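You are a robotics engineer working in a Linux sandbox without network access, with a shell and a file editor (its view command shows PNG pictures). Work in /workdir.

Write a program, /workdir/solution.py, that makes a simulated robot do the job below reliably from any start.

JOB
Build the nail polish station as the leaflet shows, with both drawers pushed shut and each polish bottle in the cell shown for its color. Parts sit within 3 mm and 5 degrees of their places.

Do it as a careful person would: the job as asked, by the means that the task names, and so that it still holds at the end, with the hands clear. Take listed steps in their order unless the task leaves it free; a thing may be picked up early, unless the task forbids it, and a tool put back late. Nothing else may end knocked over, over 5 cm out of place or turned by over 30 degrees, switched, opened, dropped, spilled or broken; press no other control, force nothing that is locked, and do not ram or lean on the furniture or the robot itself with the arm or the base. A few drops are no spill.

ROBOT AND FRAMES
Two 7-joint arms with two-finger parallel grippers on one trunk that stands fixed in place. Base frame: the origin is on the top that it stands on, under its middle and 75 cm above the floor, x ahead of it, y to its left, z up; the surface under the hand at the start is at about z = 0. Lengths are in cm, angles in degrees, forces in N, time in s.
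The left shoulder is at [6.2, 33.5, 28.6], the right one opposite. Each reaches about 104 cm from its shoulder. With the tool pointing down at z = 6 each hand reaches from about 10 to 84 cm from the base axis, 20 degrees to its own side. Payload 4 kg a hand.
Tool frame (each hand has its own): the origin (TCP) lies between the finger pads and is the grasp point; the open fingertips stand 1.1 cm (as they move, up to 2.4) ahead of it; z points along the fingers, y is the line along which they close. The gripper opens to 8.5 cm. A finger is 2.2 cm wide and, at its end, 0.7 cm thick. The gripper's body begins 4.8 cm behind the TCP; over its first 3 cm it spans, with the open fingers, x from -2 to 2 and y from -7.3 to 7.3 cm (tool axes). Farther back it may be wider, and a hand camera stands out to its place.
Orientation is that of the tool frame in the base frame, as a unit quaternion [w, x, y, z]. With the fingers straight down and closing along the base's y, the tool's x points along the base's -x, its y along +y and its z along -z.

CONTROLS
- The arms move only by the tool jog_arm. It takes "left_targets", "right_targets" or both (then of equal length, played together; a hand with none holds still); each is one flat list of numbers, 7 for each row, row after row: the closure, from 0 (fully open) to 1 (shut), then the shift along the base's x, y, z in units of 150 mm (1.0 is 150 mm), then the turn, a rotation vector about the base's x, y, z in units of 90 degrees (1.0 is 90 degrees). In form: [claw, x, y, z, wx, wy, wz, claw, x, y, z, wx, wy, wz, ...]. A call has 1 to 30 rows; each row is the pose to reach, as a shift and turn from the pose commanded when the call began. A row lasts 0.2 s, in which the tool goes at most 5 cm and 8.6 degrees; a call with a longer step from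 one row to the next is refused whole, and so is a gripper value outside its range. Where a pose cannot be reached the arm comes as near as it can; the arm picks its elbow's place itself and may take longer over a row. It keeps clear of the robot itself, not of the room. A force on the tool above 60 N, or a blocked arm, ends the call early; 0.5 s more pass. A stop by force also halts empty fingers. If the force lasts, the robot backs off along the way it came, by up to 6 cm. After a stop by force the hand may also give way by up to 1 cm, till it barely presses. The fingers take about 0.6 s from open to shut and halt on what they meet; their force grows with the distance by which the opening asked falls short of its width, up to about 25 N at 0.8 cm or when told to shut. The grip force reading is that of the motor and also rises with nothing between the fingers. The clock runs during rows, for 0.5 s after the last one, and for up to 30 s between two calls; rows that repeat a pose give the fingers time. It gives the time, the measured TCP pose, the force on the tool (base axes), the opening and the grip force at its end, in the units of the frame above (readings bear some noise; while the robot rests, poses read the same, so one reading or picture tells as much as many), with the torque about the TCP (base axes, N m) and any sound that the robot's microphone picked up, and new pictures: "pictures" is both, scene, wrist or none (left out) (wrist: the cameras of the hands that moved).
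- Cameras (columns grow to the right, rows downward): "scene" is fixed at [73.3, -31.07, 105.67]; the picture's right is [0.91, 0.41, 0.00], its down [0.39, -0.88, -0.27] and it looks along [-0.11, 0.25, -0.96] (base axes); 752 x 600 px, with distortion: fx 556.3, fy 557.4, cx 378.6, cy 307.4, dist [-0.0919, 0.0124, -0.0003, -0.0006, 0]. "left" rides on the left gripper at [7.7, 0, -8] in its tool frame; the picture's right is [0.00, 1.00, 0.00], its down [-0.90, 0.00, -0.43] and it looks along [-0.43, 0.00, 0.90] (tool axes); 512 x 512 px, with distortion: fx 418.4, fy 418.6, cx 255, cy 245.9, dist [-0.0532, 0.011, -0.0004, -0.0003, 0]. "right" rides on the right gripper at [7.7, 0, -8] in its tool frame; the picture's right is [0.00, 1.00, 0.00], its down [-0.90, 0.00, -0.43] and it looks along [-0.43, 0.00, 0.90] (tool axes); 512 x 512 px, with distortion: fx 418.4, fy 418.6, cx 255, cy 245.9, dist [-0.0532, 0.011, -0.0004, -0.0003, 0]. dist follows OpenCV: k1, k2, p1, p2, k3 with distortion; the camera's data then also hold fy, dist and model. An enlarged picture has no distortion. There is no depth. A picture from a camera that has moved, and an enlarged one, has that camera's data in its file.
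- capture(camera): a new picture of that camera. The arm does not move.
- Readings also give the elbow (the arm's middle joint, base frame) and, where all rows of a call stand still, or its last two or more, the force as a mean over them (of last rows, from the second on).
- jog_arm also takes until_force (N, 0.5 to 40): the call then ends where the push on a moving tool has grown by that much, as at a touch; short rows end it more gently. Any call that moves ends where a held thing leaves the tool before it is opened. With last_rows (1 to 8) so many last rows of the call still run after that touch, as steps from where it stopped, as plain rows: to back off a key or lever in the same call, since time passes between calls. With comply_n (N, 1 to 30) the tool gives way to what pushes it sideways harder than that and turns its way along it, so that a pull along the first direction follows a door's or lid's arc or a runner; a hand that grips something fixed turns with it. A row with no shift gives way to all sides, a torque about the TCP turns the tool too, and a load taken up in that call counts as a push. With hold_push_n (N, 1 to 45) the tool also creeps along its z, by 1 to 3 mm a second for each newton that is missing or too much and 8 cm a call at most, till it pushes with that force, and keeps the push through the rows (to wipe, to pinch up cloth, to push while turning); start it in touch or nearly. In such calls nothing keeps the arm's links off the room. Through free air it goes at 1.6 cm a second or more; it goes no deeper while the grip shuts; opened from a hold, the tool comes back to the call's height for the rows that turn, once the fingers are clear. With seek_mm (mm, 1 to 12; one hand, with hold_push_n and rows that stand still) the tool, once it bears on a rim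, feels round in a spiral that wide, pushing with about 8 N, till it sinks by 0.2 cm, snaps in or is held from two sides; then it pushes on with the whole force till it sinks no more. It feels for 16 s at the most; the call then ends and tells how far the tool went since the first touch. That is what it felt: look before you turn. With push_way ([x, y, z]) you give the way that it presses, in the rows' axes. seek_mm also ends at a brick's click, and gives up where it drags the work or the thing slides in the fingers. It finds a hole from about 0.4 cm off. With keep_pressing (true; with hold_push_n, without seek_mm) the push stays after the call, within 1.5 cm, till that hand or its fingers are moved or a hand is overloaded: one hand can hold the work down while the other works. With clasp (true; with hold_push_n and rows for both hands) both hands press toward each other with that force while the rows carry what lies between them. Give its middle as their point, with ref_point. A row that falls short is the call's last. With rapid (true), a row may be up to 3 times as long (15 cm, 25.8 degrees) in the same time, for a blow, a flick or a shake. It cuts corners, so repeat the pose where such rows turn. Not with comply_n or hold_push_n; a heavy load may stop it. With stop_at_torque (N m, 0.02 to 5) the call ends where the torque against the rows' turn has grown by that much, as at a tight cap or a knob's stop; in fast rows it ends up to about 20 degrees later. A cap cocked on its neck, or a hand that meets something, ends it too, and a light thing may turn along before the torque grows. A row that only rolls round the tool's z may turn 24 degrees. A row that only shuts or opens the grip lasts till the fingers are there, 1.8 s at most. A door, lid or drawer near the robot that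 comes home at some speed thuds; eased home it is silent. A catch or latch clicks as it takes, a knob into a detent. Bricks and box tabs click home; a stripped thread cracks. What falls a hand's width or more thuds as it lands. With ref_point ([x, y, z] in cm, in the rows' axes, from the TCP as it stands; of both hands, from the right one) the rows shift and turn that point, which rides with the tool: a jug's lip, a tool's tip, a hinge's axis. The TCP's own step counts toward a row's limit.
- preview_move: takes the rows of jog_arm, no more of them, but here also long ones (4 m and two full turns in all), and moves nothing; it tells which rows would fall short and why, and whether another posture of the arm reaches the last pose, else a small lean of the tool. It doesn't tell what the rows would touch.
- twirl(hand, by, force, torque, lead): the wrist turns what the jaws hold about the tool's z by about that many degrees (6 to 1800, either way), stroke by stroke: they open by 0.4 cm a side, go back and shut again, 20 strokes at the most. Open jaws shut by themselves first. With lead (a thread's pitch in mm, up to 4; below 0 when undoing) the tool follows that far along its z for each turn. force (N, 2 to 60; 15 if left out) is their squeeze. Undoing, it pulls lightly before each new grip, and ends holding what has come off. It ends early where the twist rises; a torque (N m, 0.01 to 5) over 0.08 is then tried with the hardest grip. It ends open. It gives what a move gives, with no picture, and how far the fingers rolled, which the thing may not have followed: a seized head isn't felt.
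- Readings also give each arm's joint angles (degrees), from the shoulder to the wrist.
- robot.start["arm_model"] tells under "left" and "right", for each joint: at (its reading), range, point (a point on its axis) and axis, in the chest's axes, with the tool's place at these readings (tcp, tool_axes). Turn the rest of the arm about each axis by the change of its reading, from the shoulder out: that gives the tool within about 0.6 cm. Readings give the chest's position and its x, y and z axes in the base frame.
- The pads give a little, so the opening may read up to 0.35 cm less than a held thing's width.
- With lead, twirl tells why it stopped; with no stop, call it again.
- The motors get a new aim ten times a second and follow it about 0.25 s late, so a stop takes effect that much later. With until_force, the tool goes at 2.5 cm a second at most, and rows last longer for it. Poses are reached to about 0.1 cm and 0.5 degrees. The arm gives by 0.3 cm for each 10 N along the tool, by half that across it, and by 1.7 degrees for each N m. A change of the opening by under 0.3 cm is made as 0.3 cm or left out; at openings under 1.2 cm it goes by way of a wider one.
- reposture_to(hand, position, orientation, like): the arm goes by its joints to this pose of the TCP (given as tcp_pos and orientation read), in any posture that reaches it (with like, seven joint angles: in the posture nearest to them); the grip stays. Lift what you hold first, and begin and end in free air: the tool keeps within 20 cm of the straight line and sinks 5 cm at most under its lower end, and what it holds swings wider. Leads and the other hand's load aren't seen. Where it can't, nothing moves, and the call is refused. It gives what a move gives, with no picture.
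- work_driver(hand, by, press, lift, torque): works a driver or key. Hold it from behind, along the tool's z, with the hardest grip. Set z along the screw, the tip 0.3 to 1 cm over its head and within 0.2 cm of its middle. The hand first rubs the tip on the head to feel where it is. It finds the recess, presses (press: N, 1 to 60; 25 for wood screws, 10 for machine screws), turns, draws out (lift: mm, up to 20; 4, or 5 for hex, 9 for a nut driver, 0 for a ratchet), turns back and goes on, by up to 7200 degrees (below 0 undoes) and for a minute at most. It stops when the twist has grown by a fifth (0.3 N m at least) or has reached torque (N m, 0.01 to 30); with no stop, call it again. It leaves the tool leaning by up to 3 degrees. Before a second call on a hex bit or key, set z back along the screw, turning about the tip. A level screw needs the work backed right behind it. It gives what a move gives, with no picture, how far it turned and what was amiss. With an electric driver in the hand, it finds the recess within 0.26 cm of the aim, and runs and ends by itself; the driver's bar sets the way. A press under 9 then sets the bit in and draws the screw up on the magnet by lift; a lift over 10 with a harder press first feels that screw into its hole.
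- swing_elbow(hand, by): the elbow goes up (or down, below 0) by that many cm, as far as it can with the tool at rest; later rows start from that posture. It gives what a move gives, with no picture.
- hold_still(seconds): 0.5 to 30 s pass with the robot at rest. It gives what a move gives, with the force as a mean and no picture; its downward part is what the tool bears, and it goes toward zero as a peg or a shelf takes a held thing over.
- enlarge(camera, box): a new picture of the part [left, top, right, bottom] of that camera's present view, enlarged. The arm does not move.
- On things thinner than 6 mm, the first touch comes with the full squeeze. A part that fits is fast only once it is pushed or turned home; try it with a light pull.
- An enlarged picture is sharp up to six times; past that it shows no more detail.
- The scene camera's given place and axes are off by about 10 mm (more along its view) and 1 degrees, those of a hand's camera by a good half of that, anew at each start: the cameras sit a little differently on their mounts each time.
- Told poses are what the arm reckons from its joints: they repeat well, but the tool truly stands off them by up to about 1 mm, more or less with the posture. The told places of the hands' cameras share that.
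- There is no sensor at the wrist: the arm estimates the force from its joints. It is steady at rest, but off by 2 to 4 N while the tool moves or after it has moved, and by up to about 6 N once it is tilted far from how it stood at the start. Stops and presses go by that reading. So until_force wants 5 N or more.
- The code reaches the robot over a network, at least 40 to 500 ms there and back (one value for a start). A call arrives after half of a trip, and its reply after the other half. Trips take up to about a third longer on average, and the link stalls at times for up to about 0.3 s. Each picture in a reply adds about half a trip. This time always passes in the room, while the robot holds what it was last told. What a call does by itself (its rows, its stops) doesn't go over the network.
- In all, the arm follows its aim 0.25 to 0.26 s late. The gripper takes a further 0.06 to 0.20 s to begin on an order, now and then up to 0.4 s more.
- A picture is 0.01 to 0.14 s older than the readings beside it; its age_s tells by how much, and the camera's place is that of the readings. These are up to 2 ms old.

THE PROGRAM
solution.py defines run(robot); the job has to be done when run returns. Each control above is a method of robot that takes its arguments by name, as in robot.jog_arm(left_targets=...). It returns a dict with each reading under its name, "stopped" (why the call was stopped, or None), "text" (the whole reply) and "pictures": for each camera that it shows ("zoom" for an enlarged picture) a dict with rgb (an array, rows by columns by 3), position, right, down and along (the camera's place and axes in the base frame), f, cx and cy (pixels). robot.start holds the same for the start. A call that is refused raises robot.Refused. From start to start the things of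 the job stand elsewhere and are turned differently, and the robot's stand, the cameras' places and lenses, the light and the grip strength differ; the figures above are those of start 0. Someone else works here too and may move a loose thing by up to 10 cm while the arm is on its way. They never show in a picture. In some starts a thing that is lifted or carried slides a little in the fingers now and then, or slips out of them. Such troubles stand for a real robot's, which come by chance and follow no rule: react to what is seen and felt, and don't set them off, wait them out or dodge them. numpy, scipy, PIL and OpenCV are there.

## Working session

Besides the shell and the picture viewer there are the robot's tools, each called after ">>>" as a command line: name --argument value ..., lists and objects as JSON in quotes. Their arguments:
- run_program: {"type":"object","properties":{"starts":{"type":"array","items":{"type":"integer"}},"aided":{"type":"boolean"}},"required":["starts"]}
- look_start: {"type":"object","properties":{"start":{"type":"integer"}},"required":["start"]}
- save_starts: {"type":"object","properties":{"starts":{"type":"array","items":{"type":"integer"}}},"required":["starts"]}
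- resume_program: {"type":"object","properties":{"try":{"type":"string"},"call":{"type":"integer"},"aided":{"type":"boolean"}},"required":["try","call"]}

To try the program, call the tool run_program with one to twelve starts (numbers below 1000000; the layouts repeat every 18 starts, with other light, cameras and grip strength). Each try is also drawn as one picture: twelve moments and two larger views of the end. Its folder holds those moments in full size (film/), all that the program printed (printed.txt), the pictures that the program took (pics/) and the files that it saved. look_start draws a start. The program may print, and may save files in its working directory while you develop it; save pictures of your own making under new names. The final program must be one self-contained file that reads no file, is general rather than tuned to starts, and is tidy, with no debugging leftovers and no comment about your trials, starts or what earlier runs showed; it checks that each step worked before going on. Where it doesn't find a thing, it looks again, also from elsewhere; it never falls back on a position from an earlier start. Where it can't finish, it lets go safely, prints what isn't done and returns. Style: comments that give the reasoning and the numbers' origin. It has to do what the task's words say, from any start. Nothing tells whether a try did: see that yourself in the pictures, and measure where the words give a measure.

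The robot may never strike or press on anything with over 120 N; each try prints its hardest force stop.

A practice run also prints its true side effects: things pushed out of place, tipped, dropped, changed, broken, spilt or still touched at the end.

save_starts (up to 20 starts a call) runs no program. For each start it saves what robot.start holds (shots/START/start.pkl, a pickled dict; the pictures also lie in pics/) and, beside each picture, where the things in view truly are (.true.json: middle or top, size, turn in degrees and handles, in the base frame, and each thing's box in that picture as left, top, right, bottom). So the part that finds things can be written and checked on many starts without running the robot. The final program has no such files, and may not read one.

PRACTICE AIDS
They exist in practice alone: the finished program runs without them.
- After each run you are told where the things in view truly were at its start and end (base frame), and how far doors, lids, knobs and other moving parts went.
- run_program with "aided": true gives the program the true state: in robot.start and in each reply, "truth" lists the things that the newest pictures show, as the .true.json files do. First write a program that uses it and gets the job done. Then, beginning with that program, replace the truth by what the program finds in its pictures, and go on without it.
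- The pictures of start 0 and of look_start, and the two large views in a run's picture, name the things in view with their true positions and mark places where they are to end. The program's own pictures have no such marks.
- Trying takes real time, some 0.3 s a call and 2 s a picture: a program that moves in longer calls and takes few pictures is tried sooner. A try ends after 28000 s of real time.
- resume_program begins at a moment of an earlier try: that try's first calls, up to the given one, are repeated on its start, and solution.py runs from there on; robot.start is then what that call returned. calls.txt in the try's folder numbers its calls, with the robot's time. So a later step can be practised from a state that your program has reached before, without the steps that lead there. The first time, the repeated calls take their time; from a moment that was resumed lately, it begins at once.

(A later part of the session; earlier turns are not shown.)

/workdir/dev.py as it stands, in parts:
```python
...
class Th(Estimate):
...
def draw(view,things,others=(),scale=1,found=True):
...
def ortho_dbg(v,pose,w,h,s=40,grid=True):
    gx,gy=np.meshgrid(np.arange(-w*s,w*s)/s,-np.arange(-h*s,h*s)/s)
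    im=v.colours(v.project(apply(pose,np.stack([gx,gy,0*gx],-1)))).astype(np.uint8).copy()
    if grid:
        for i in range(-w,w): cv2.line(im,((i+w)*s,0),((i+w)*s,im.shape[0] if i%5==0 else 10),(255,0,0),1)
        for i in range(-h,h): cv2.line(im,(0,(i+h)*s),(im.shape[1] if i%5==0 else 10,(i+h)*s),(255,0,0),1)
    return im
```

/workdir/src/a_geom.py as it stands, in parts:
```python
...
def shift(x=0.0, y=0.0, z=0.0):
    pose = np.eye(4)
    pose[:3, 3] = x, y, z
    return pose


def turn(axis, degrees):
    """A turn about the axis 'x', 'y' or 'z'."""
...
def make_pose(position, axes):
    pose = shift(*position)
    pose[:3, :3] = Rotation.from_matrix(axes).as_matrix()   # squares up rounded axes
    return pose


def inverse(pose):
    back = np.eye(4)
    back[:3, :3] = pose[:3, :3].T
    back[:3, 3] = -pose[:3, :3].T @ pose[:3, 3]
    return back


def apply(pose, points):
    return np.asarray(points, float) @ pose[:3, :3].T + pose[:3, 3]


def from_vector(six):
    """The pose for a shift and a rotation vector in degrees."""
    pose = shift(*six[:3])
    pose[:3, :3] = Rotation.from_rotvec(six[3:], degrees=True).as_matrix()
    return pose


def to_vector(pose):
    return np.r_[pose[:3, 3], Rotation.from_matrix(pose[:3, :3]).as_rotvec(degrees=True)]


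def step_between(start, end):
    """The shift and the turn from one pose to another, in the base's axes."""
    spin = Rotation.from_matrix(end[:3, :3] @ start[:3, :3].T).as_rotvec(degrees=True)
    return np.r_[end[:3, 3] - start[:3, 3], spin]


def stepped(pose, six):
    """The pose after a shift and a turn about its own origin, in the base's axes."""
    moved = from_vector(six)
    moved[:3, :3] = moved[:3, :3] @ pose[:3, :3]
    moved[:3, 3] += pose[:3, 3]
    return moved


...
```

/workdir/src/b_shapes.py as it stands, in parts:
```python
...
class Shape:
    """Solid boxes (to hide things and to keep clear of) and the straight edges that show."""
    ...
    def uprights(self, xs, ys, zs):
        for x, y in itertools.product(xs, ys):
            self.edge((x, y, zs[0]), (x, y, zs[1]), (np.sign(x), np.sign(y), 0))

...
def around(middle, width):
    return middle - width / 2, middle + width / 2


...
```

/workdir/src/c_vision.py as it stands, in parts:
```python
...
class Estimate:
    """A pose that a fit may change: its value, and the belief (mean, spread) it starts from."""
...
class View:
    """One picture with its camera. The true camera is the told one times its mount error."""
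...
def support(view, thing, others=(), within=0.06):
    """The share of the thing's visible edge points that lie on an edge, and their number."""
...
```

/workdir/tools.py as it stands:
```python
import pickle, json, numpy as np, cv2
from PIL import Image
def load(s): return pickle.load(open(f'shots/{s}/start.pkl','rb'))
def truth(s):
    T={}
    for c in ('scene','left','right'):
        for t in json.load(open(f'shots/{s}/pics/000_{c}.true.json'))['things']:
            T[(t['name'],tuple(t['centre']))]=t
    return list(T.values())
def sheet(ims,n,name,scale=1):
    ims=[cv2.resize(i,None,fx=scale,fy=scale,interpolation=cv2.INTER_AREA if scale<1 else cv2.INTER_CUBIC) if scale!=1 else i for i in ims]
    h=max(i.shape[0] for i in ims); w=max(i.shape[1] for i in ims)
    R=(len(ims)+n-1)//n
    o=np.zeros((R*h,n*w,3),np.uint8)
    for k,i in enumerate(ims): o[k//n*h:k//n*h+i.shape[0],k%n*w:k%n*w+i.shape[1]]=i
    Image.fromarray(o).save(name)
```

>>> run_program --starts '[0]'

```text
start 0: the program ran to its end; ended at 43 s after 40 calls; force stops 0; side effects: top tray is still touched; picture: runs/005_start0/film.png
truly, at the start (base frame, cm): station base middle [51.5, -2.4, 0.9], turned -82.0 degrees; short panel middle [51.8, -43.0, 3.1], turned 90.0 degrees; short panel middle [51.8, -35.0, 3.1], turned 90.0 degrees; short panel middle [51.8, -27.0, 3.1], turned 90.0 degrees; long panel middle [43.5, -33.0, 3.1], turned 90.0 degrees; bamboo tray middle [38.2, 23.0, 2.8], turned 90.0 degrees; small drawer middle [51.7, 17.0, 2.7], turned 90.0 degrees; small drawer middle [53.0, 36.7, 2.6], turned 6.0 degrees; long divider middle [39.5, -33.0, 1.9], turned 90.0 degrees; short divider middle [51.8, -39.0, 1.9], turned 90.0 degrees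; short divider middle [51.8, -31.0, 1.9], turned 90.0 degrees; short divider middle [51.8, -23.0, 1.9], turned 90.0 degrees; polish bottle middle [61.1, -27.3, 4.8], turned -125.0 degrees; polish bottle middle [61.5, 32.0, 4.4], turned 90.0 degrees; polish bottle middle [61.5, 20.0, 4.4], turned 90.0 degrees; polish bottle middle [52.8, -49.7, 3.6], turned -80.0 degrees
truly, at the end (base frame, cm): station base middle [51.5, -2.4, 0.9], turned -82.0 degrees; short panel middle [51.8, -43.0, 3.1], turned 90.0 degrees; short panel middle [51.8, -35.0, 3.1], turned 90.0 degrees; short panel middle [51.8, -27.0, 3.1], turned 90.0 degrees; long panel middle [43.5, -33.0, 3.1], turned 90.0 degrees; bamboo tray middle [51.0, 9.8, 29.6], turned 180.0 degrees; small drawer middle [51.7, 17.0, 2.7], turned 90.0 degrees; small drawer middle [53.0, 36.7, 2.6], turned 6.0 degrees; long divider middle [39.5, -33.0, 1.9], turned 90.0 degrees; short divider middle [51.8, -39.0, 1.9], turned 90.0 degrees; short divider middle [51.8, -31.0, 1.9], turned 90.0 degrees; short divider middle [51.8, -23.0, 1.9], turned 90.0 degrees; polish bottle middle [61.1, -27.3, 4.8], turned -125.0 degrees; polish bottle middle [61.5, 32.0, 4.4], turned 90.0 degrees; polish bottle middle [61.5, 20.0, 4.4], turned 90.0 degrees; polish bottle middle [52.8, -49.7, 3.6], turned -80.0 degrees
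ne
0 8.52 0.1
1 0.0 18.3
0 8.52 0.1
0.5 4.28 0.0
0.8 1.68 0.1
1 0.0 20.0
time_s: 34.5
left_tcp_pos: [33.79, 22.96, 4.34]
left_orientation: [0.002, 0.707, -0.707, 0.001]
left_wrist_force: [-1.7, -1.3, 2.1]
left_mean force: [-1.73, -0.94, 1.77]
left_torque: [0.27, -0.2, 0.01]
left_finger_gap: 2.84
left_grasp_force: 25.1
left_joint angles: [19.7, 29.0, 0.4, 134.0, -1.4, 17.0, 72.0]
left_elbow: [25.41, 26.61, 65.39]
right_tcp_pos: [48.02, -16.49, 33.51]
right_orientation: [0.378, -0.597, 0.599, 0.378]
right_wrist_force: [-0.2, 0.5, -0.2]
right_mean force: [-0.23, 0.55, -0.14]
right_torque: [-0.09, 0.04, -0.15]
right_finger_gap: 8.52
right_grasp_force: 0.0
right_joint angles: [-35.3, 29.8, -28.9, 100.9, -52.1, 74.6, -56.8]
right_elbow: [22.51, -45.39, 65.21]
left joints allow a turn about the tool's z of: [180.0, -320.0]
chest position: [-0.0, -0.01, 28.57]
chest axes: [[1.0, 0.0, 0.0], [0.0, 1.0, 0.0], [0.0, 0.0, 1.0]]
time_s: 37.1
left_tcp_pos: [33.78, 23.0, 24.47]
left_orientation: [0.001, 0.708, -0.706, -0.001]
left_wrist_force: [-1.1, -1.3, -1.0]
left_torque: [0.23, -0.11, 0.12]
left_finger_gap: 2.84
left_grasp_force: 24.9
left_joint angles: [22.6, 2.7, 3.2, 116.2, -0.2, 61.3, 70.6]
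left_elbow: [8.1, 32.7, 70.59]
right_tcp_pos: [48.02, -16.48, 33.51]
right_orientation: [0.378, -0.596, 0.599, 0.378]
right_wrist_force: [-0.2, 0.6, -0.1]
right_torque: [-0.1, 0.03, -0.15]
right_finger_gap: 8.52
right_grasp_force: 0.1
right_joint angles: [-35.3, 29.8, -28.9, 100.9, -52.1, 74.6, -56.8]
right_elbow: [22.51, -45.39, 65.21]
left joints allow a turn about the tool's z of: [100.0, -240.0]
chest position: [-0.0, -0.01, 28.57]
chest axes: [[1.0, 0.0, 0.0], [0.0, 1.0, 0.0], [0.0, 0.0, 1.0]]
time_s: 42.6
left_tcp_pos: [48.08, 8.03, 33.96]
left_orientation: [0.422, 0.907, 0.0, -0.002]
left_wrist_force: [-0.3, -2.2, -0.6]
left_torque: [0.36, -0.09, 0.16]
left_finger_gap: 2.84
left_grasp_force: 24.5
left_joint angles: [5.7, 19.6, 5.5, 97.5, -55.0, 73.5, 21.4]
left_elbow: [20.21, 32.1, 68.21]
right_tcp_pos: [48.02, -16.47, 33.51]
right_orientation: [0.378, -0.597, 0.599, 0.378]
right_wrist_force: [-0.2, 0.4, -0.2]
right_torque: [-0.1, 0.03, -0.15]
right_finger_gap: 8.52
right_grasp_force: 0.0
right_joint angles: [-35.3, 29.8, -28.9, 100.9, -52.1, 74.6, -56.8]
right_elbow: [22.51, -45.39, 65.21]
left joints allow a turn about the tool's z of: [160.0, -200.0]
chest position: [-0.0, -0.01, 28.57]
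chest axes: [[1.0, 0.0, 0.0], [0.0, 1.0, 0.0], [0.0, 0.0, 1.0]]
47.04976987838745
```

```bash
cd /workdir; head -3 runs/005_start0/printed.txt; cat > t3.py <<'E'
from dev import *
L=pickle.load(open('runs/005_start0/log.pkl','rb'))
M={'left':Estimate(from_vector([.401,.555,.96,-.636,-.444,.036]),[1]*6),'right':Estimate(from_vector([-.056,.604,.727,.086,.403,.435]),[1]*6),'scene':Estimate(np.eye(4),[1]*6)}
def tool(l,h):
    q=l['st'][h+'_orientation']; return make_pose(l['st'][h+'_tcp_pos'],Rotation.from_quat([*q[1:],q[0]]).as_matrix())
ims=[]
for i,l in enumerate(L[:12]):
    if l['tag']!='grip' or i==2: continue
    v=View(l['pic'],M['right']); T=tool(l,'left')
    # plane: image up = -z tool
    P=T@shift(0,0,-10)@(turn('x',-90) if i<4 else turn('z',90)@turn('x',-90))
    ims.append(ortho_dbg(v,P,12,15,18))
ims.append(L[3]['pic']['rgb'])
sheet(ims,3,'v/a.png')
sheet([l['pic']['rgb'] for l in L[12:]]+[L[9]['pic']['rgb']],3,'v/b.png',.8)
E
python3 t3.py
```

```text
rep right [ 0.03 -0.01  0.02] [-35.3, 29.8, -29.0, 100.9, -52.1, 74.6, -56.8] 5.0 None
0 8.52 0.1
1 0.0 18.3
```

View /workdir/v/a.png

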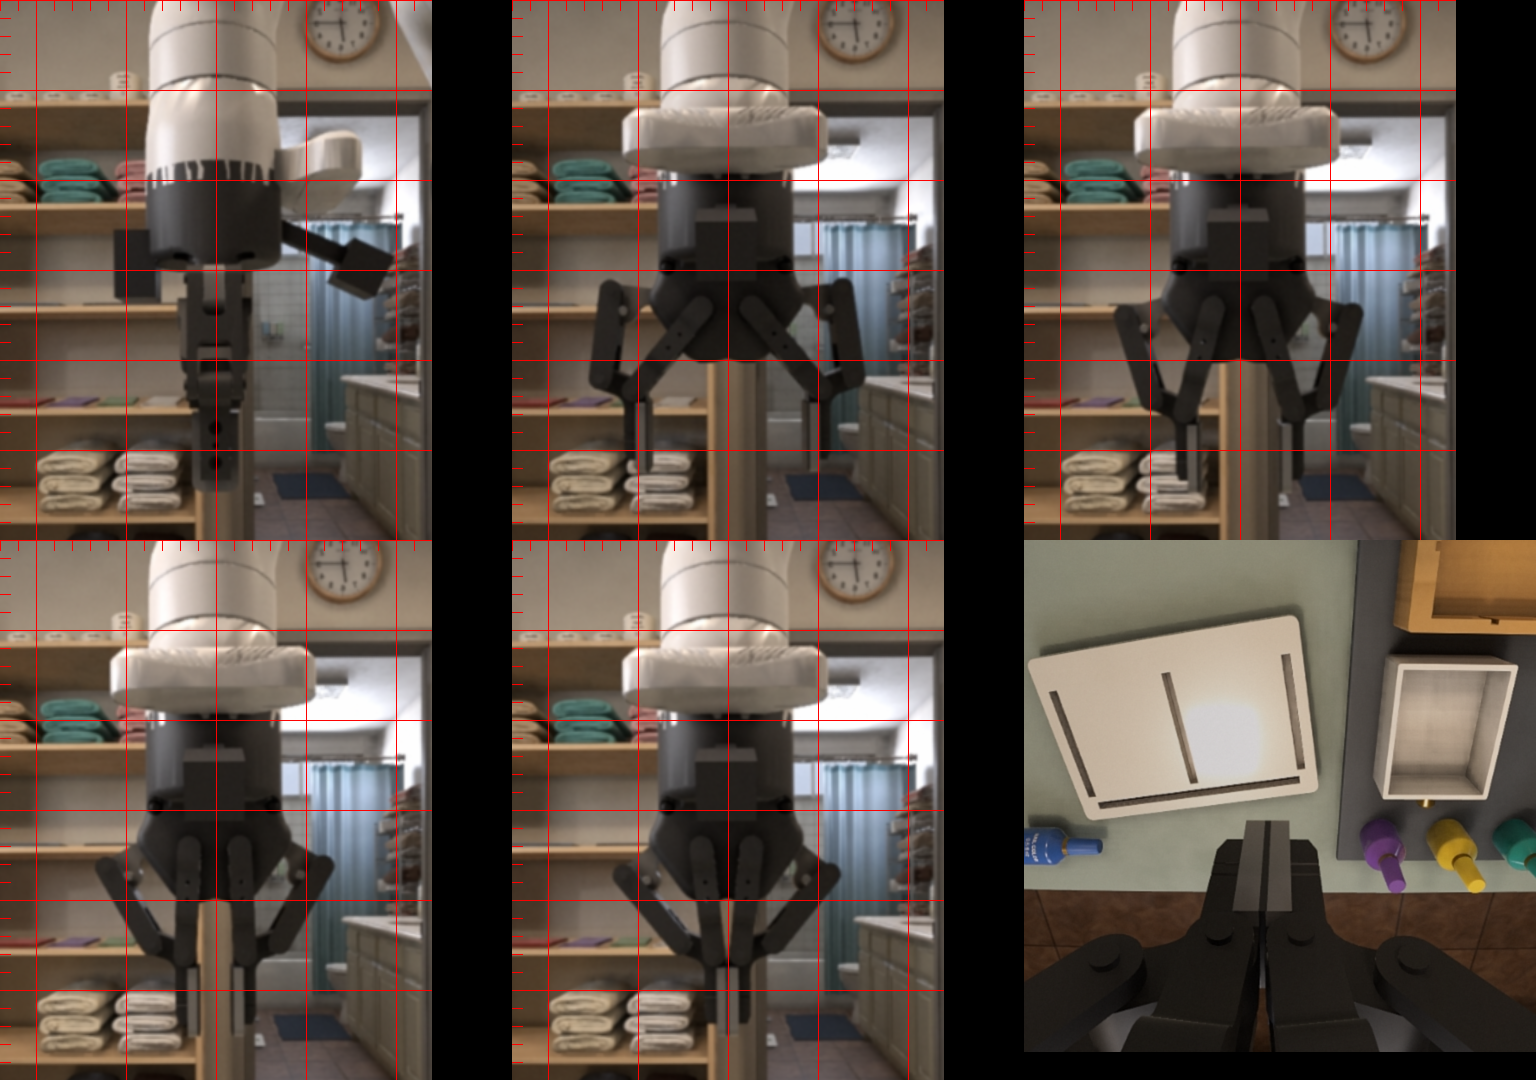

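View /workdir/v/b.png

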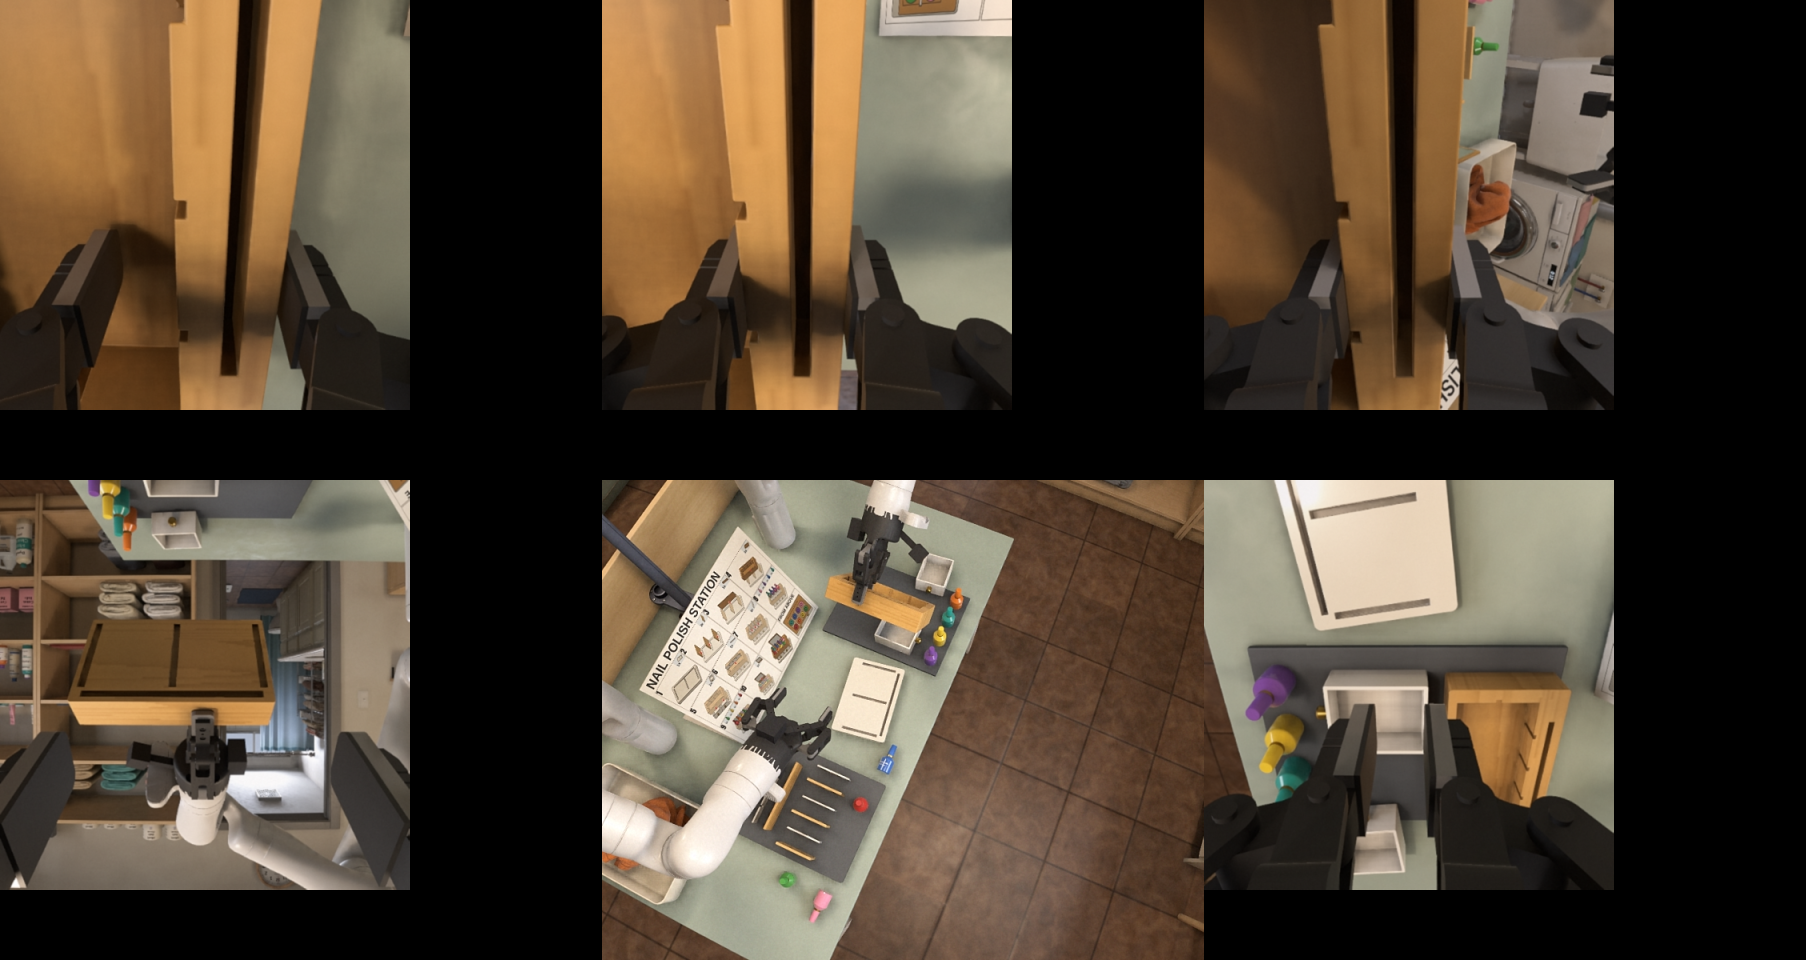

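```bash
cd /workdir
cat > t3.py <<'E'
from dev import *
L=pickle.load(open('runs/005_start0/log.pkl','rb'))
m=Estimate(from_vector([-.056,.604,.727,.086,.403,.435]),[1]*6)
v=View(L[15]['pic'],m)
sh=Shape([[around(0,19.4),around(0,11.7),(0,4)]])
sh.rim(around(0,19.4),around(0,11.7),0,trim=.5); sh.rim(around(0,19.4),around(0,11.7),4,trim=.5); sh.uprights(around(0,19.4),around(0,11.7),(0,4))
t=Th(sh,shift(51,9.8,29.6)@turn('x',-50)@turn('z',180)@shift(0,0,-2),[1,1,1,5,5,5])
fit([(v,t)],[t],reaches=(1,.8,.6,.4,.3,.2,.1,.1)); print(to_vector(t.pose),support(v,t),t.doubt)
a=ortho_dbg(v,t.pose,11,7,40)
sheet([a,draw(v,[t])],2,'v/a.png')
E
python3 t3.py
```

```text
[  51.053    8.271   28.369   -0.881  -75.307 -163.098] (0.8704225352112676, 355) [0.018 0.022 0.027 0.134 0.24  0.168]
```

View /workdir/v/a.png

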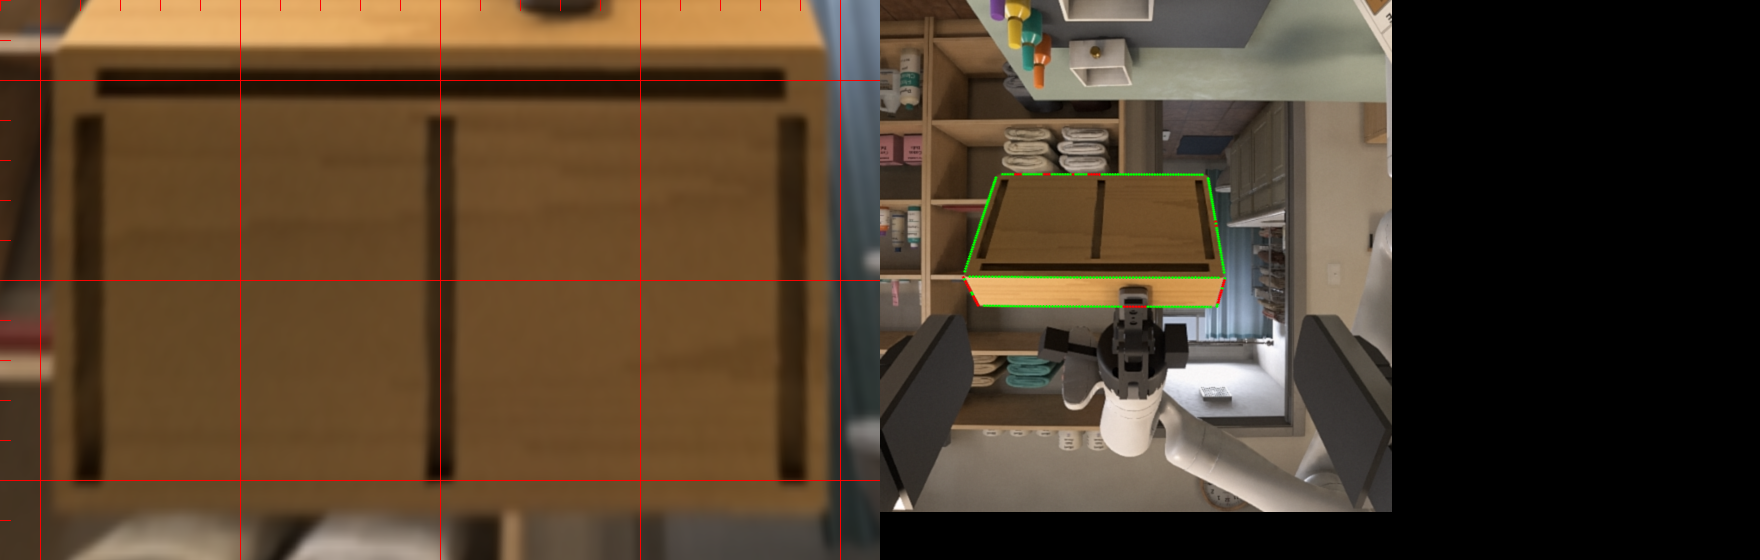

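```bash
cd /workdir
cat > src/d_arm.py <<'E'
# --------------------------------------------------------------------------
# The arms: reach, outline and motion.
# --------------------------------------------------------------------------

FULL_GAP = 8.52
DOWN = turn('y', 180)       # fingers straight down, closing along y
CAMERA = shift(7.68, 0, -8.02) @ turn('z', 90) @ turn('x', -25.46)     # in the tool frame


def fingertip(gap):
    """How far the fingertips stand ahead of the TCP: the fingers swing on an arc."""
    return float(np.interp(gap, (0, 1.7, 4.3, 6.5, FULL_GAP), (2.42, 2.4, 2.2, 1.8, 1.1)))


def finger_boxes(gap):
    """Pads, fingers and their links as a staircase of boxes, measured in side views."""
    half, tip = gap / 2, fingertip(gap)
    knee, top = half + 3.5, 6.5 + 0.11 * gap
    steps = [(1.1, half, half + 0.65, tip - 3.75, tip), (1.1, half, half + 1.35, tip - 3.9, tip - 0.7),
             (1.5, half, half + 2.4, tip - 4.4, tip - 3.75), (1.6, half, knee, tip - 5.5, tip - 4.3),
             (2.0, half / 2, (2 * knee + top) / 3, tip - 7, tip - 5.5),
             (2.0, 0, (knee + 2 * top) / 3, tip - 8.5, min(tip - 7, -4.8)), (2.0, 0, top, -10, tip - 8.5)]
    return Shape([[(-x, x), sorted((side * y0, side * y1)), (z0, z1)]
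                  for x, y0, y1, z0, z1 in steps for side in (-1, 1)]).boxes


# The gripper's body, the box opposite the camera, the camera, and the arm's own camera housing.
HAND_BOXES = Shape([[(-3.8, 3.8), (-4, 4), (-22, -10)], [(-5.8, -3), (-1.8, 1.8), (-12.3, -8.1)],
                    [(3.5, 9.9), (-1.8, 1.8), (-12.5, -8.3)], [(3, 8.2), (-5.2, 5.2), (-18, -13.5)]]).boxes
LINK_RADIUS = 5.0       # the arm's links are 9.2 cm thick


def box_points(boxes, spacing):
    """Points on the boxes' faces."""
    clouds = []
    for low, high in boxes:
        lines = [np.linspace(a, b, int(np.ceil((b - a) / spacing)) + 1) for a, b in zip(low, high)]
        grid = np.stack(np.meshgrid(*lines), axis=-1).reshape(-1, 3)
        clouds.append(grid[np.any((grid == low) | (grid == high), axis=1)])
    return np.concatenate(clouds)


def box_distance(points, pose, boxes):
    """Distance of each point from the nearest of the boxes; below 0 inside one."""
    local = apply(inverse(pose), points)[..., None, :]
    out = np.maximum(boxes[:, 0] - local, local - boxes[:, 1])
    return (np.linalg.norm(np.maximum(out, 0), axis=-1) + np.minimum(out.max(axis=-1), 0)).min(axis=-1)


class Chain:
    """Forward and inverse kinematics of one arm, for many poses at once."""

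    def __init__(self, model, chest):
        self.rest = np.array(model['at'])
        self.limits = np.array(model['range'])
        self.points = apply(chest, model['point'])
        self.axes = np.array(model['axis']) @ chest[:3, :3].T
        self.tool = chest @ make_pose(model['tcp'], np.array(model['tool_axes']).T)
        self.shoulder = self.points[1]
        self.wrist_back = np.linalg.norm(self.points[5] - self.tool[:3, 3])

    def forward(self, joints):
        """Tool poses, and the joints' places and axes, for rows of joint angles."""
        joints = np.atleast_2d(joints)
        frame = np.tile(np.eye(4), (len(joints), 1, 1))
        points, axes = np.zeros((2, len(joints), 7, 3))
        for i, (point, axis) in enumerate(zip(self.points, self.axes)):
            points[:, i] = frame[:, :3, :3] @ point + frame[:, :3, 3]
            axes[:, i] = frame[:, :3, :3] @ axis
            link = np.tile(np.eye(4), (len(joints), 1, 1))
            link[:, :3, :3] = Rotation.from_rotvec(np.outer(joints[:, i] - self.rest[i], axis),
                                                   degrees=True).as_matrix()
            link[:, :3, 3] = point - link[:, :3, :3] @ point
            frame = frame @ link
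        return frame @ self.tool, points, axes

    def solve(self, targets, near=None):
        """Elbow-up joint angles for the tool poses, and the degrees each has to spare (< 0: none)."""
        targets = np.array(targets).reshape(-1, 4, 4)
        if near is None:
            reach = targets[:, :3, 3] - self.wrist_back * targets[:, :3, 2] - self.shoulder
            joints = np.tile([0.0, 35, 0, 85, 0, 60, 0], (len(targets), 1))
            joints[:, 0] = np.degrees(np.arctan2(reach[:, 1], reach[:, 0])) * self.axes[0, 2]
            tool, _, axes = self.forward(joints)    # roll the last joint as near as it gets
            joints[:, 6] = np.degrees(np.arctan2(
                np.sum(np.cross(tool[:, :3, 1], targets[:, :3, 1]) * axes[:, 6], axis=1),
                np.sum(tool[:, :3, 1] * targets[:, :3, 1], axis=1)))
        else:
            joints = np.array(np.broadcast_to(near, (len(targets), 7)), float)
        lever = 30.0    # cm of shift that count as much as a radian of turn
        for _ in range(24):
            tool, points, axes = self.forward(joints)
            spin = Rotation.from_matrix(targets[:, :3, :3] @ tool[:, :3, :3].transpose(0, 2, 1))
            miss = np.c_[(targets[:, :3, 3] - tool[:, :3, 3]) / lever, spin.as_rotvec()]
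            jacobian = np.concatenate([np.cross(axes, tool[:, None, :3, 3] - points) / lever, axes], axis=2)
            solver = jacobian @ np.linalg.inv(jacobian.transpose(0, 2, 1) @ jacobian + 1e-3 * np.eye(6))
            # The spare freedom untwists the upper arm and the forearm, which keeps the elbow up.
            wish = -np.radians(joints) * [0, 0, 0.3, 0, 0.1, 0, 0]
            left = miss - np.einsum('nji,nj->ni', jacobian, wish)
            change = np.degrees(wish + np.einsum('nji,ni->nj', solver, left))
            joints += change / np.maximum(1, np.abs(change).max(axis=1, keepdims=True) / 25)
        if near is None:
            joints = (joints + 180) % 360 - 180
        spare = np.minimum(joints - self.limits[:, 0], self.limits[:, 1] - joints)
        spare[:, 3] = np.minimum(spare[:, 3], joints[:, 3] - 12)    # a stretched elbow follows badly
        return joints, np.where(np.linalg.norm(miss, axis=1) < 0.01, spare.min(axis=1), -1.0)

    def spheres(self, joints):
        """Centres of spheres along the links, from the foot to the wrist, for rows of joint angles."""
        _, points, _ = self.forward(joints)
        corners = points[:, [0, 1, 3, 5, 6]]
        corners[:, 0, 2] = LINK_RADIUS
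        corners[:, 4] = (2 * corners[:, 4] + corners[:, 3]) / 3
        share = np.linspace(0, 1, 7)[1:, None]
        return np.concatenate([corners[:, :1]] + [a[:, None] + share * (b - a)[:, None] for a, b in
                              zip(corners.transpose(1, 0, 2), corners.transpose(1, 0, 2)[1:])], axis=1)


class Hand:
    """One arm with its gripper and camera."""

    def __init__(self, link, name):
        self.link, self.name = link, name
        start = link.readings
        chest = make_pose(start['chest position'], np.array(start['chest axes']).T)
        self.chain = Chain(start['arm_model'][name], chest)
        self.side = 1 if name == 'left' else -1
        self.mount = Estimate(np.eye(4), (0.6, 0.6, 0.6, 0.6, 0.6, 0.6))
        self.closure = 0.0
        self.offset = np.zeros(6)
        self.held = None        # the thing in the fingers
        self.in_hand = None     # its pose in the tool frame

    def reading(self, name):
        return np.array(self.link.readings[f'{self.name}_{name}'])

    @property
    def joints(self):
        return self.reading('joint angles')

    @property
    def gap(self):
        return float(self.reading('finger_gap'))

    @property
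    def told(self):
        w, x, y, z = self.reading('orientation')
        return make_pose(self.reading('tcp_pos'), Rotation.from_quat([x, y, z, w]).as_matrix())

    @property
    def tool(self):
        """The tool's pose in the frame that the camera measures things in."""
        return stepped(self.told, self.offset)

    def picture(self, box=None):
        view = self.link.picture(self.name, self.mount, box)
        # The told camera and the told tool disagree by a millimetre or two, slowly varying with
        # the posture. Steering by the camera's account cancels that against what it sees.
        self.offset = step_between(self.told, view.told @ inverse(CAMERA))
        view.blockers = [(self.tool, finger_boxes(self.gap))]
        return view

    def rows(self, steps, **options):
        """Play rows of (shift, turn) from the present aim. Returns why it stopped, or None."""
        flat = [float(value) for six in steps for value in (self.closure, *six[:3] / 15, *six[3:] / 90)]
        return self.link.call('jog_arm', **{f'{self.name}_targets': flat}, **options)['stopped']

    def nudge(self, six, pace=3.0, **options):
        """Go straight by a shift and a turn, pace cm (or 2.5 times as many degrees) a row."""
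        six = np.r_[six, np.zeros(6 - len(six))]
        count = int(max(1, np.ceil(np.linalg.norm(six[:3]) / pace),
                        np.ceil(np.linalg.norm(six[3:]) / min(2.5 * pace, 8))))
        for first in range(0, count, 30):
            stopped = self.rows([six * (k + 1) / count for k in range(min(30, count - first))], **options)
            if stopped:
                return stopped
        return None

    def line(self, target, pace=3.0, **options):
        return self.nudge(step_between(self.tool, target), pace, **options)

    def swing(self, target, joints):
        """Go by the joints to a pose, in the posture given."""
        aim = stepped(target, -self.offset)
        x, y, z, w = Rotation.from_matrix(aim[:3, :3]).as_quat()
        return self.link.call('reposture_to', hand=self.name, position=aim[:3, 3].tolist(),
                              orientation=[float(w), float(x), float(y), float(z)],
                              like=[float(angle) for angle in joints])['stopped']

    def set_gap(self, gap):
        self.closure = float(np.clip(1 - gap / FULL_GAP, 0, 1))
        self.rows([np.zeros(6)] * 2)


class Link:
    """The robot's calls, with the newest of all readings."""

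    def __init__(self, robot):
        self.robot = robot
        self.readings = dict(robot.start)

    def call(self, name, **arguments):
        reply = getattr(self.robot, name)(**arguments)
        self.readings.update(reply)
        return reply

    def picture(self, camera, mount, box=None):
        if box is None:
            return View(self.call('capture', camera=camera)['pictures'][camera], mount)
        reply = self.call('enlarge', camera=camera, box=[int(round(value)) for value in box])
        return View(reply['pictures']['zoom'], mount)


E
cat > t4.py <<'E'
from dev import *
import time
class R: start=load(0)
lk=Link(R); H={h:Hand(lk,h) for h in('left','right')}
v=View(R.start['pictures']['left'],H['left'].mount); print(inverse(H['left'].told)@v.told); print(CAMERA)
for h,s in(('left',1),('right',-1)):
    c=H[h].chain; t=time.time()
    print(c.solve([shift(26,46*s,38)@turn('z',y)@DOWN for y in(0,90,180)]+[shift(28,46*s,34)@turn('z',30*s)@turn('y',-20)@turn('z',180)@DOWN]+[shift(50,0,5)@turn('z',y)@DOWN for y in(0,90,180,270)]+[shift(x,33*s,5)@turn('z',180)@DOWN for x in(25,30,76,79)]),time.time()-t)
E
python3 t4.py
```

```text
[[-0.001 -0.902 -0.432  7.7  ]
 [ 1.    -0.001 -0.001 -0.11 ]
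 [ 0.    -0.432  0.902 -8.07 ]
 [ 0.     0.     0.     1.   ]]
[[ 0.    -0.903 -0.43   7.68 ]
 [ 1.     0.     0.     0.   ]
 [ 0.    -0.43   0.903 -8.02 ]
 [ 0.     0.     0.     1.   ]]
(array([[ -33.345,  -10.33 ,   -0.03 ,  102.19 ,   -0.002,   88.139, -146.658],
       [ -33.359,  -10.332,   -0.03 ,  102.191,   -0.002,   88.139,  123.356],
       [ -33.356,  -10.34 ,   -0.03 ,  102.198,   -0.002,   88.141,   33.353],
       [ -31.32 ,  -22.574,    0.079,  120.523,   -0.514,   62.058,    1.587],
       [  36.747,   48.152,    0.008,   83.024,   -0.002,   48.825,  143.286],
       [  36.746,   48.146,    0.008,   83.039,   -0.002,   48.817,   53.287],
       [  36.752,   48.145,    0.008,   83.041,   -0.002,   48.816,  -36.719],
       [  36.753,   48.151,    0.008,   83.026,   -0.002,   48.824, -126.72 ],
       [  -0.439,   23.077,   -0.065,  152.329,    0.333,    4.597,    0.075],
       [  -0.365,   24.881,   -0.079,  143.545,    0.175,   11.577,    0.149],
       [  -0.084,   69.565,    0.012,   33.891,   -0.005,   76.545,    0.116],
       [  -0.081,   81.174,    0.015,    7.151,   -0.008,   91.676,    0.109]]), array([28.342, 28.861, 28.859, 24.477, 31.714, 61.961, 61.959, 48.28 , -7.329,  1.455, 21.891, -4.849])) 0.014658451080322266
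(array([[ -33.423,  -10.381,   -0.027,  102.23 ,   -0.009,   88.143, -146.629],
       [ -33.431,  -10.371,   -0.026,  102.222,   -0.009,   88.14 ,  -56.62 ],
       [ -33.414,  -10.366,   -0.027,  102.218,   -0.01 ,   88.139,   33.362],
       [ -31.366,  -22.606,    0.102,  120.534,   -0.519,   62.071,    1.604],
       [  36.722,   48.133,    0.005,   83.06 ,   -0.012,   48.797,  143.262],
       [  36.713,   48.132,    0.005,   83.063,   -0.012,   48.795, -126.73 ],
       [  36.712,   48.141,    0.005,   83.043,   -0.012,   48.807,  -36.729],
       [  36.721,   48.142,    0.005,   83.04 ,   -0.012,   48.808,   53.263],
       [  -0.486,   23.069,   -0.08 ,  152.362,    0.326,    4.561,    0.06 ],
       [  -0.412,   24.87 ,   -0.091,  143.577,    0.163,   11.545,    0.143],
       [  -0.132,   69.544,    0.01 ,   33.931,   -0.014,   76.515,    0.111],
       [  -0.129,   81.114,    0.012,    7.276,   -0.017,   91.598,    0.103]]), array([28.371, 28.86 , 28.861, 24.466, 31.738, 48.27 , 61.957, 61.96 , -7.362,  1.423, 21.931, -4.724])) 0.0107269287109375
```

```bash
cd /workdir; cat > exp.py <<'E'
import pickle,time
def run(robot):
    t0=time.time(); lk=Link(robot); H={h:Hand(lk,h) for h in('left','right')}; log=[]
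    def cap(cam,box=None):
        r=lk.call('capture',camera=cam) if box is None else lk.call('enlarge',camera=cam,box=box)
        log.append(dict(cam=cam,box=box,pic=r['pictures'][cam if box is None else 'zoom'],st={k:v for k,v in lk.readings.items() if k not in('pictures','text')}))
    def go(h,T):
        q,sp=h.chain.solve([T])
        try: s=h.swing(T,q[0])
        except robot.Refused as e: s=e
        if s: print(h.name,s)
    def park(h): go(h,shift(26,46*h.side,38)@turn('z',180)@DOWN)
    for h in H.values(): park(h)
    cap('scene')
    for i in range(3):
        for j in range(2): cap('scene',[226*i,200*j,226*i+300,200*j+240])
    b=[t for t in robot.start['truth'] if t['name']=='station base'][0]['centre']
    for h in H.values():
        head=np.degrees(np.arctan2(b[1]-33.5*h.side,b[0]-6))
        for y in(60,140,220,300):
            T=shift(b[0],b[1],1.8)@turn('z',head+y)@DOWN@CAMERA@shift(0,2,-28); T[:3,3]=apply(shift(b[0],b[1],1.8),T[:3,:3]@[0,2,-28]); T=T@inverse(CAMERA)
            go(h,T); cap(h.name)
        park(h)
    pickle.dump(log,open('log.pkl','wb')); print(round(time.time()-t0))
E
cat src/a_*.py src/b_*.py src/c_*.py src/d_*.py exp.py > solution.py
```

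```text
(no output)
```

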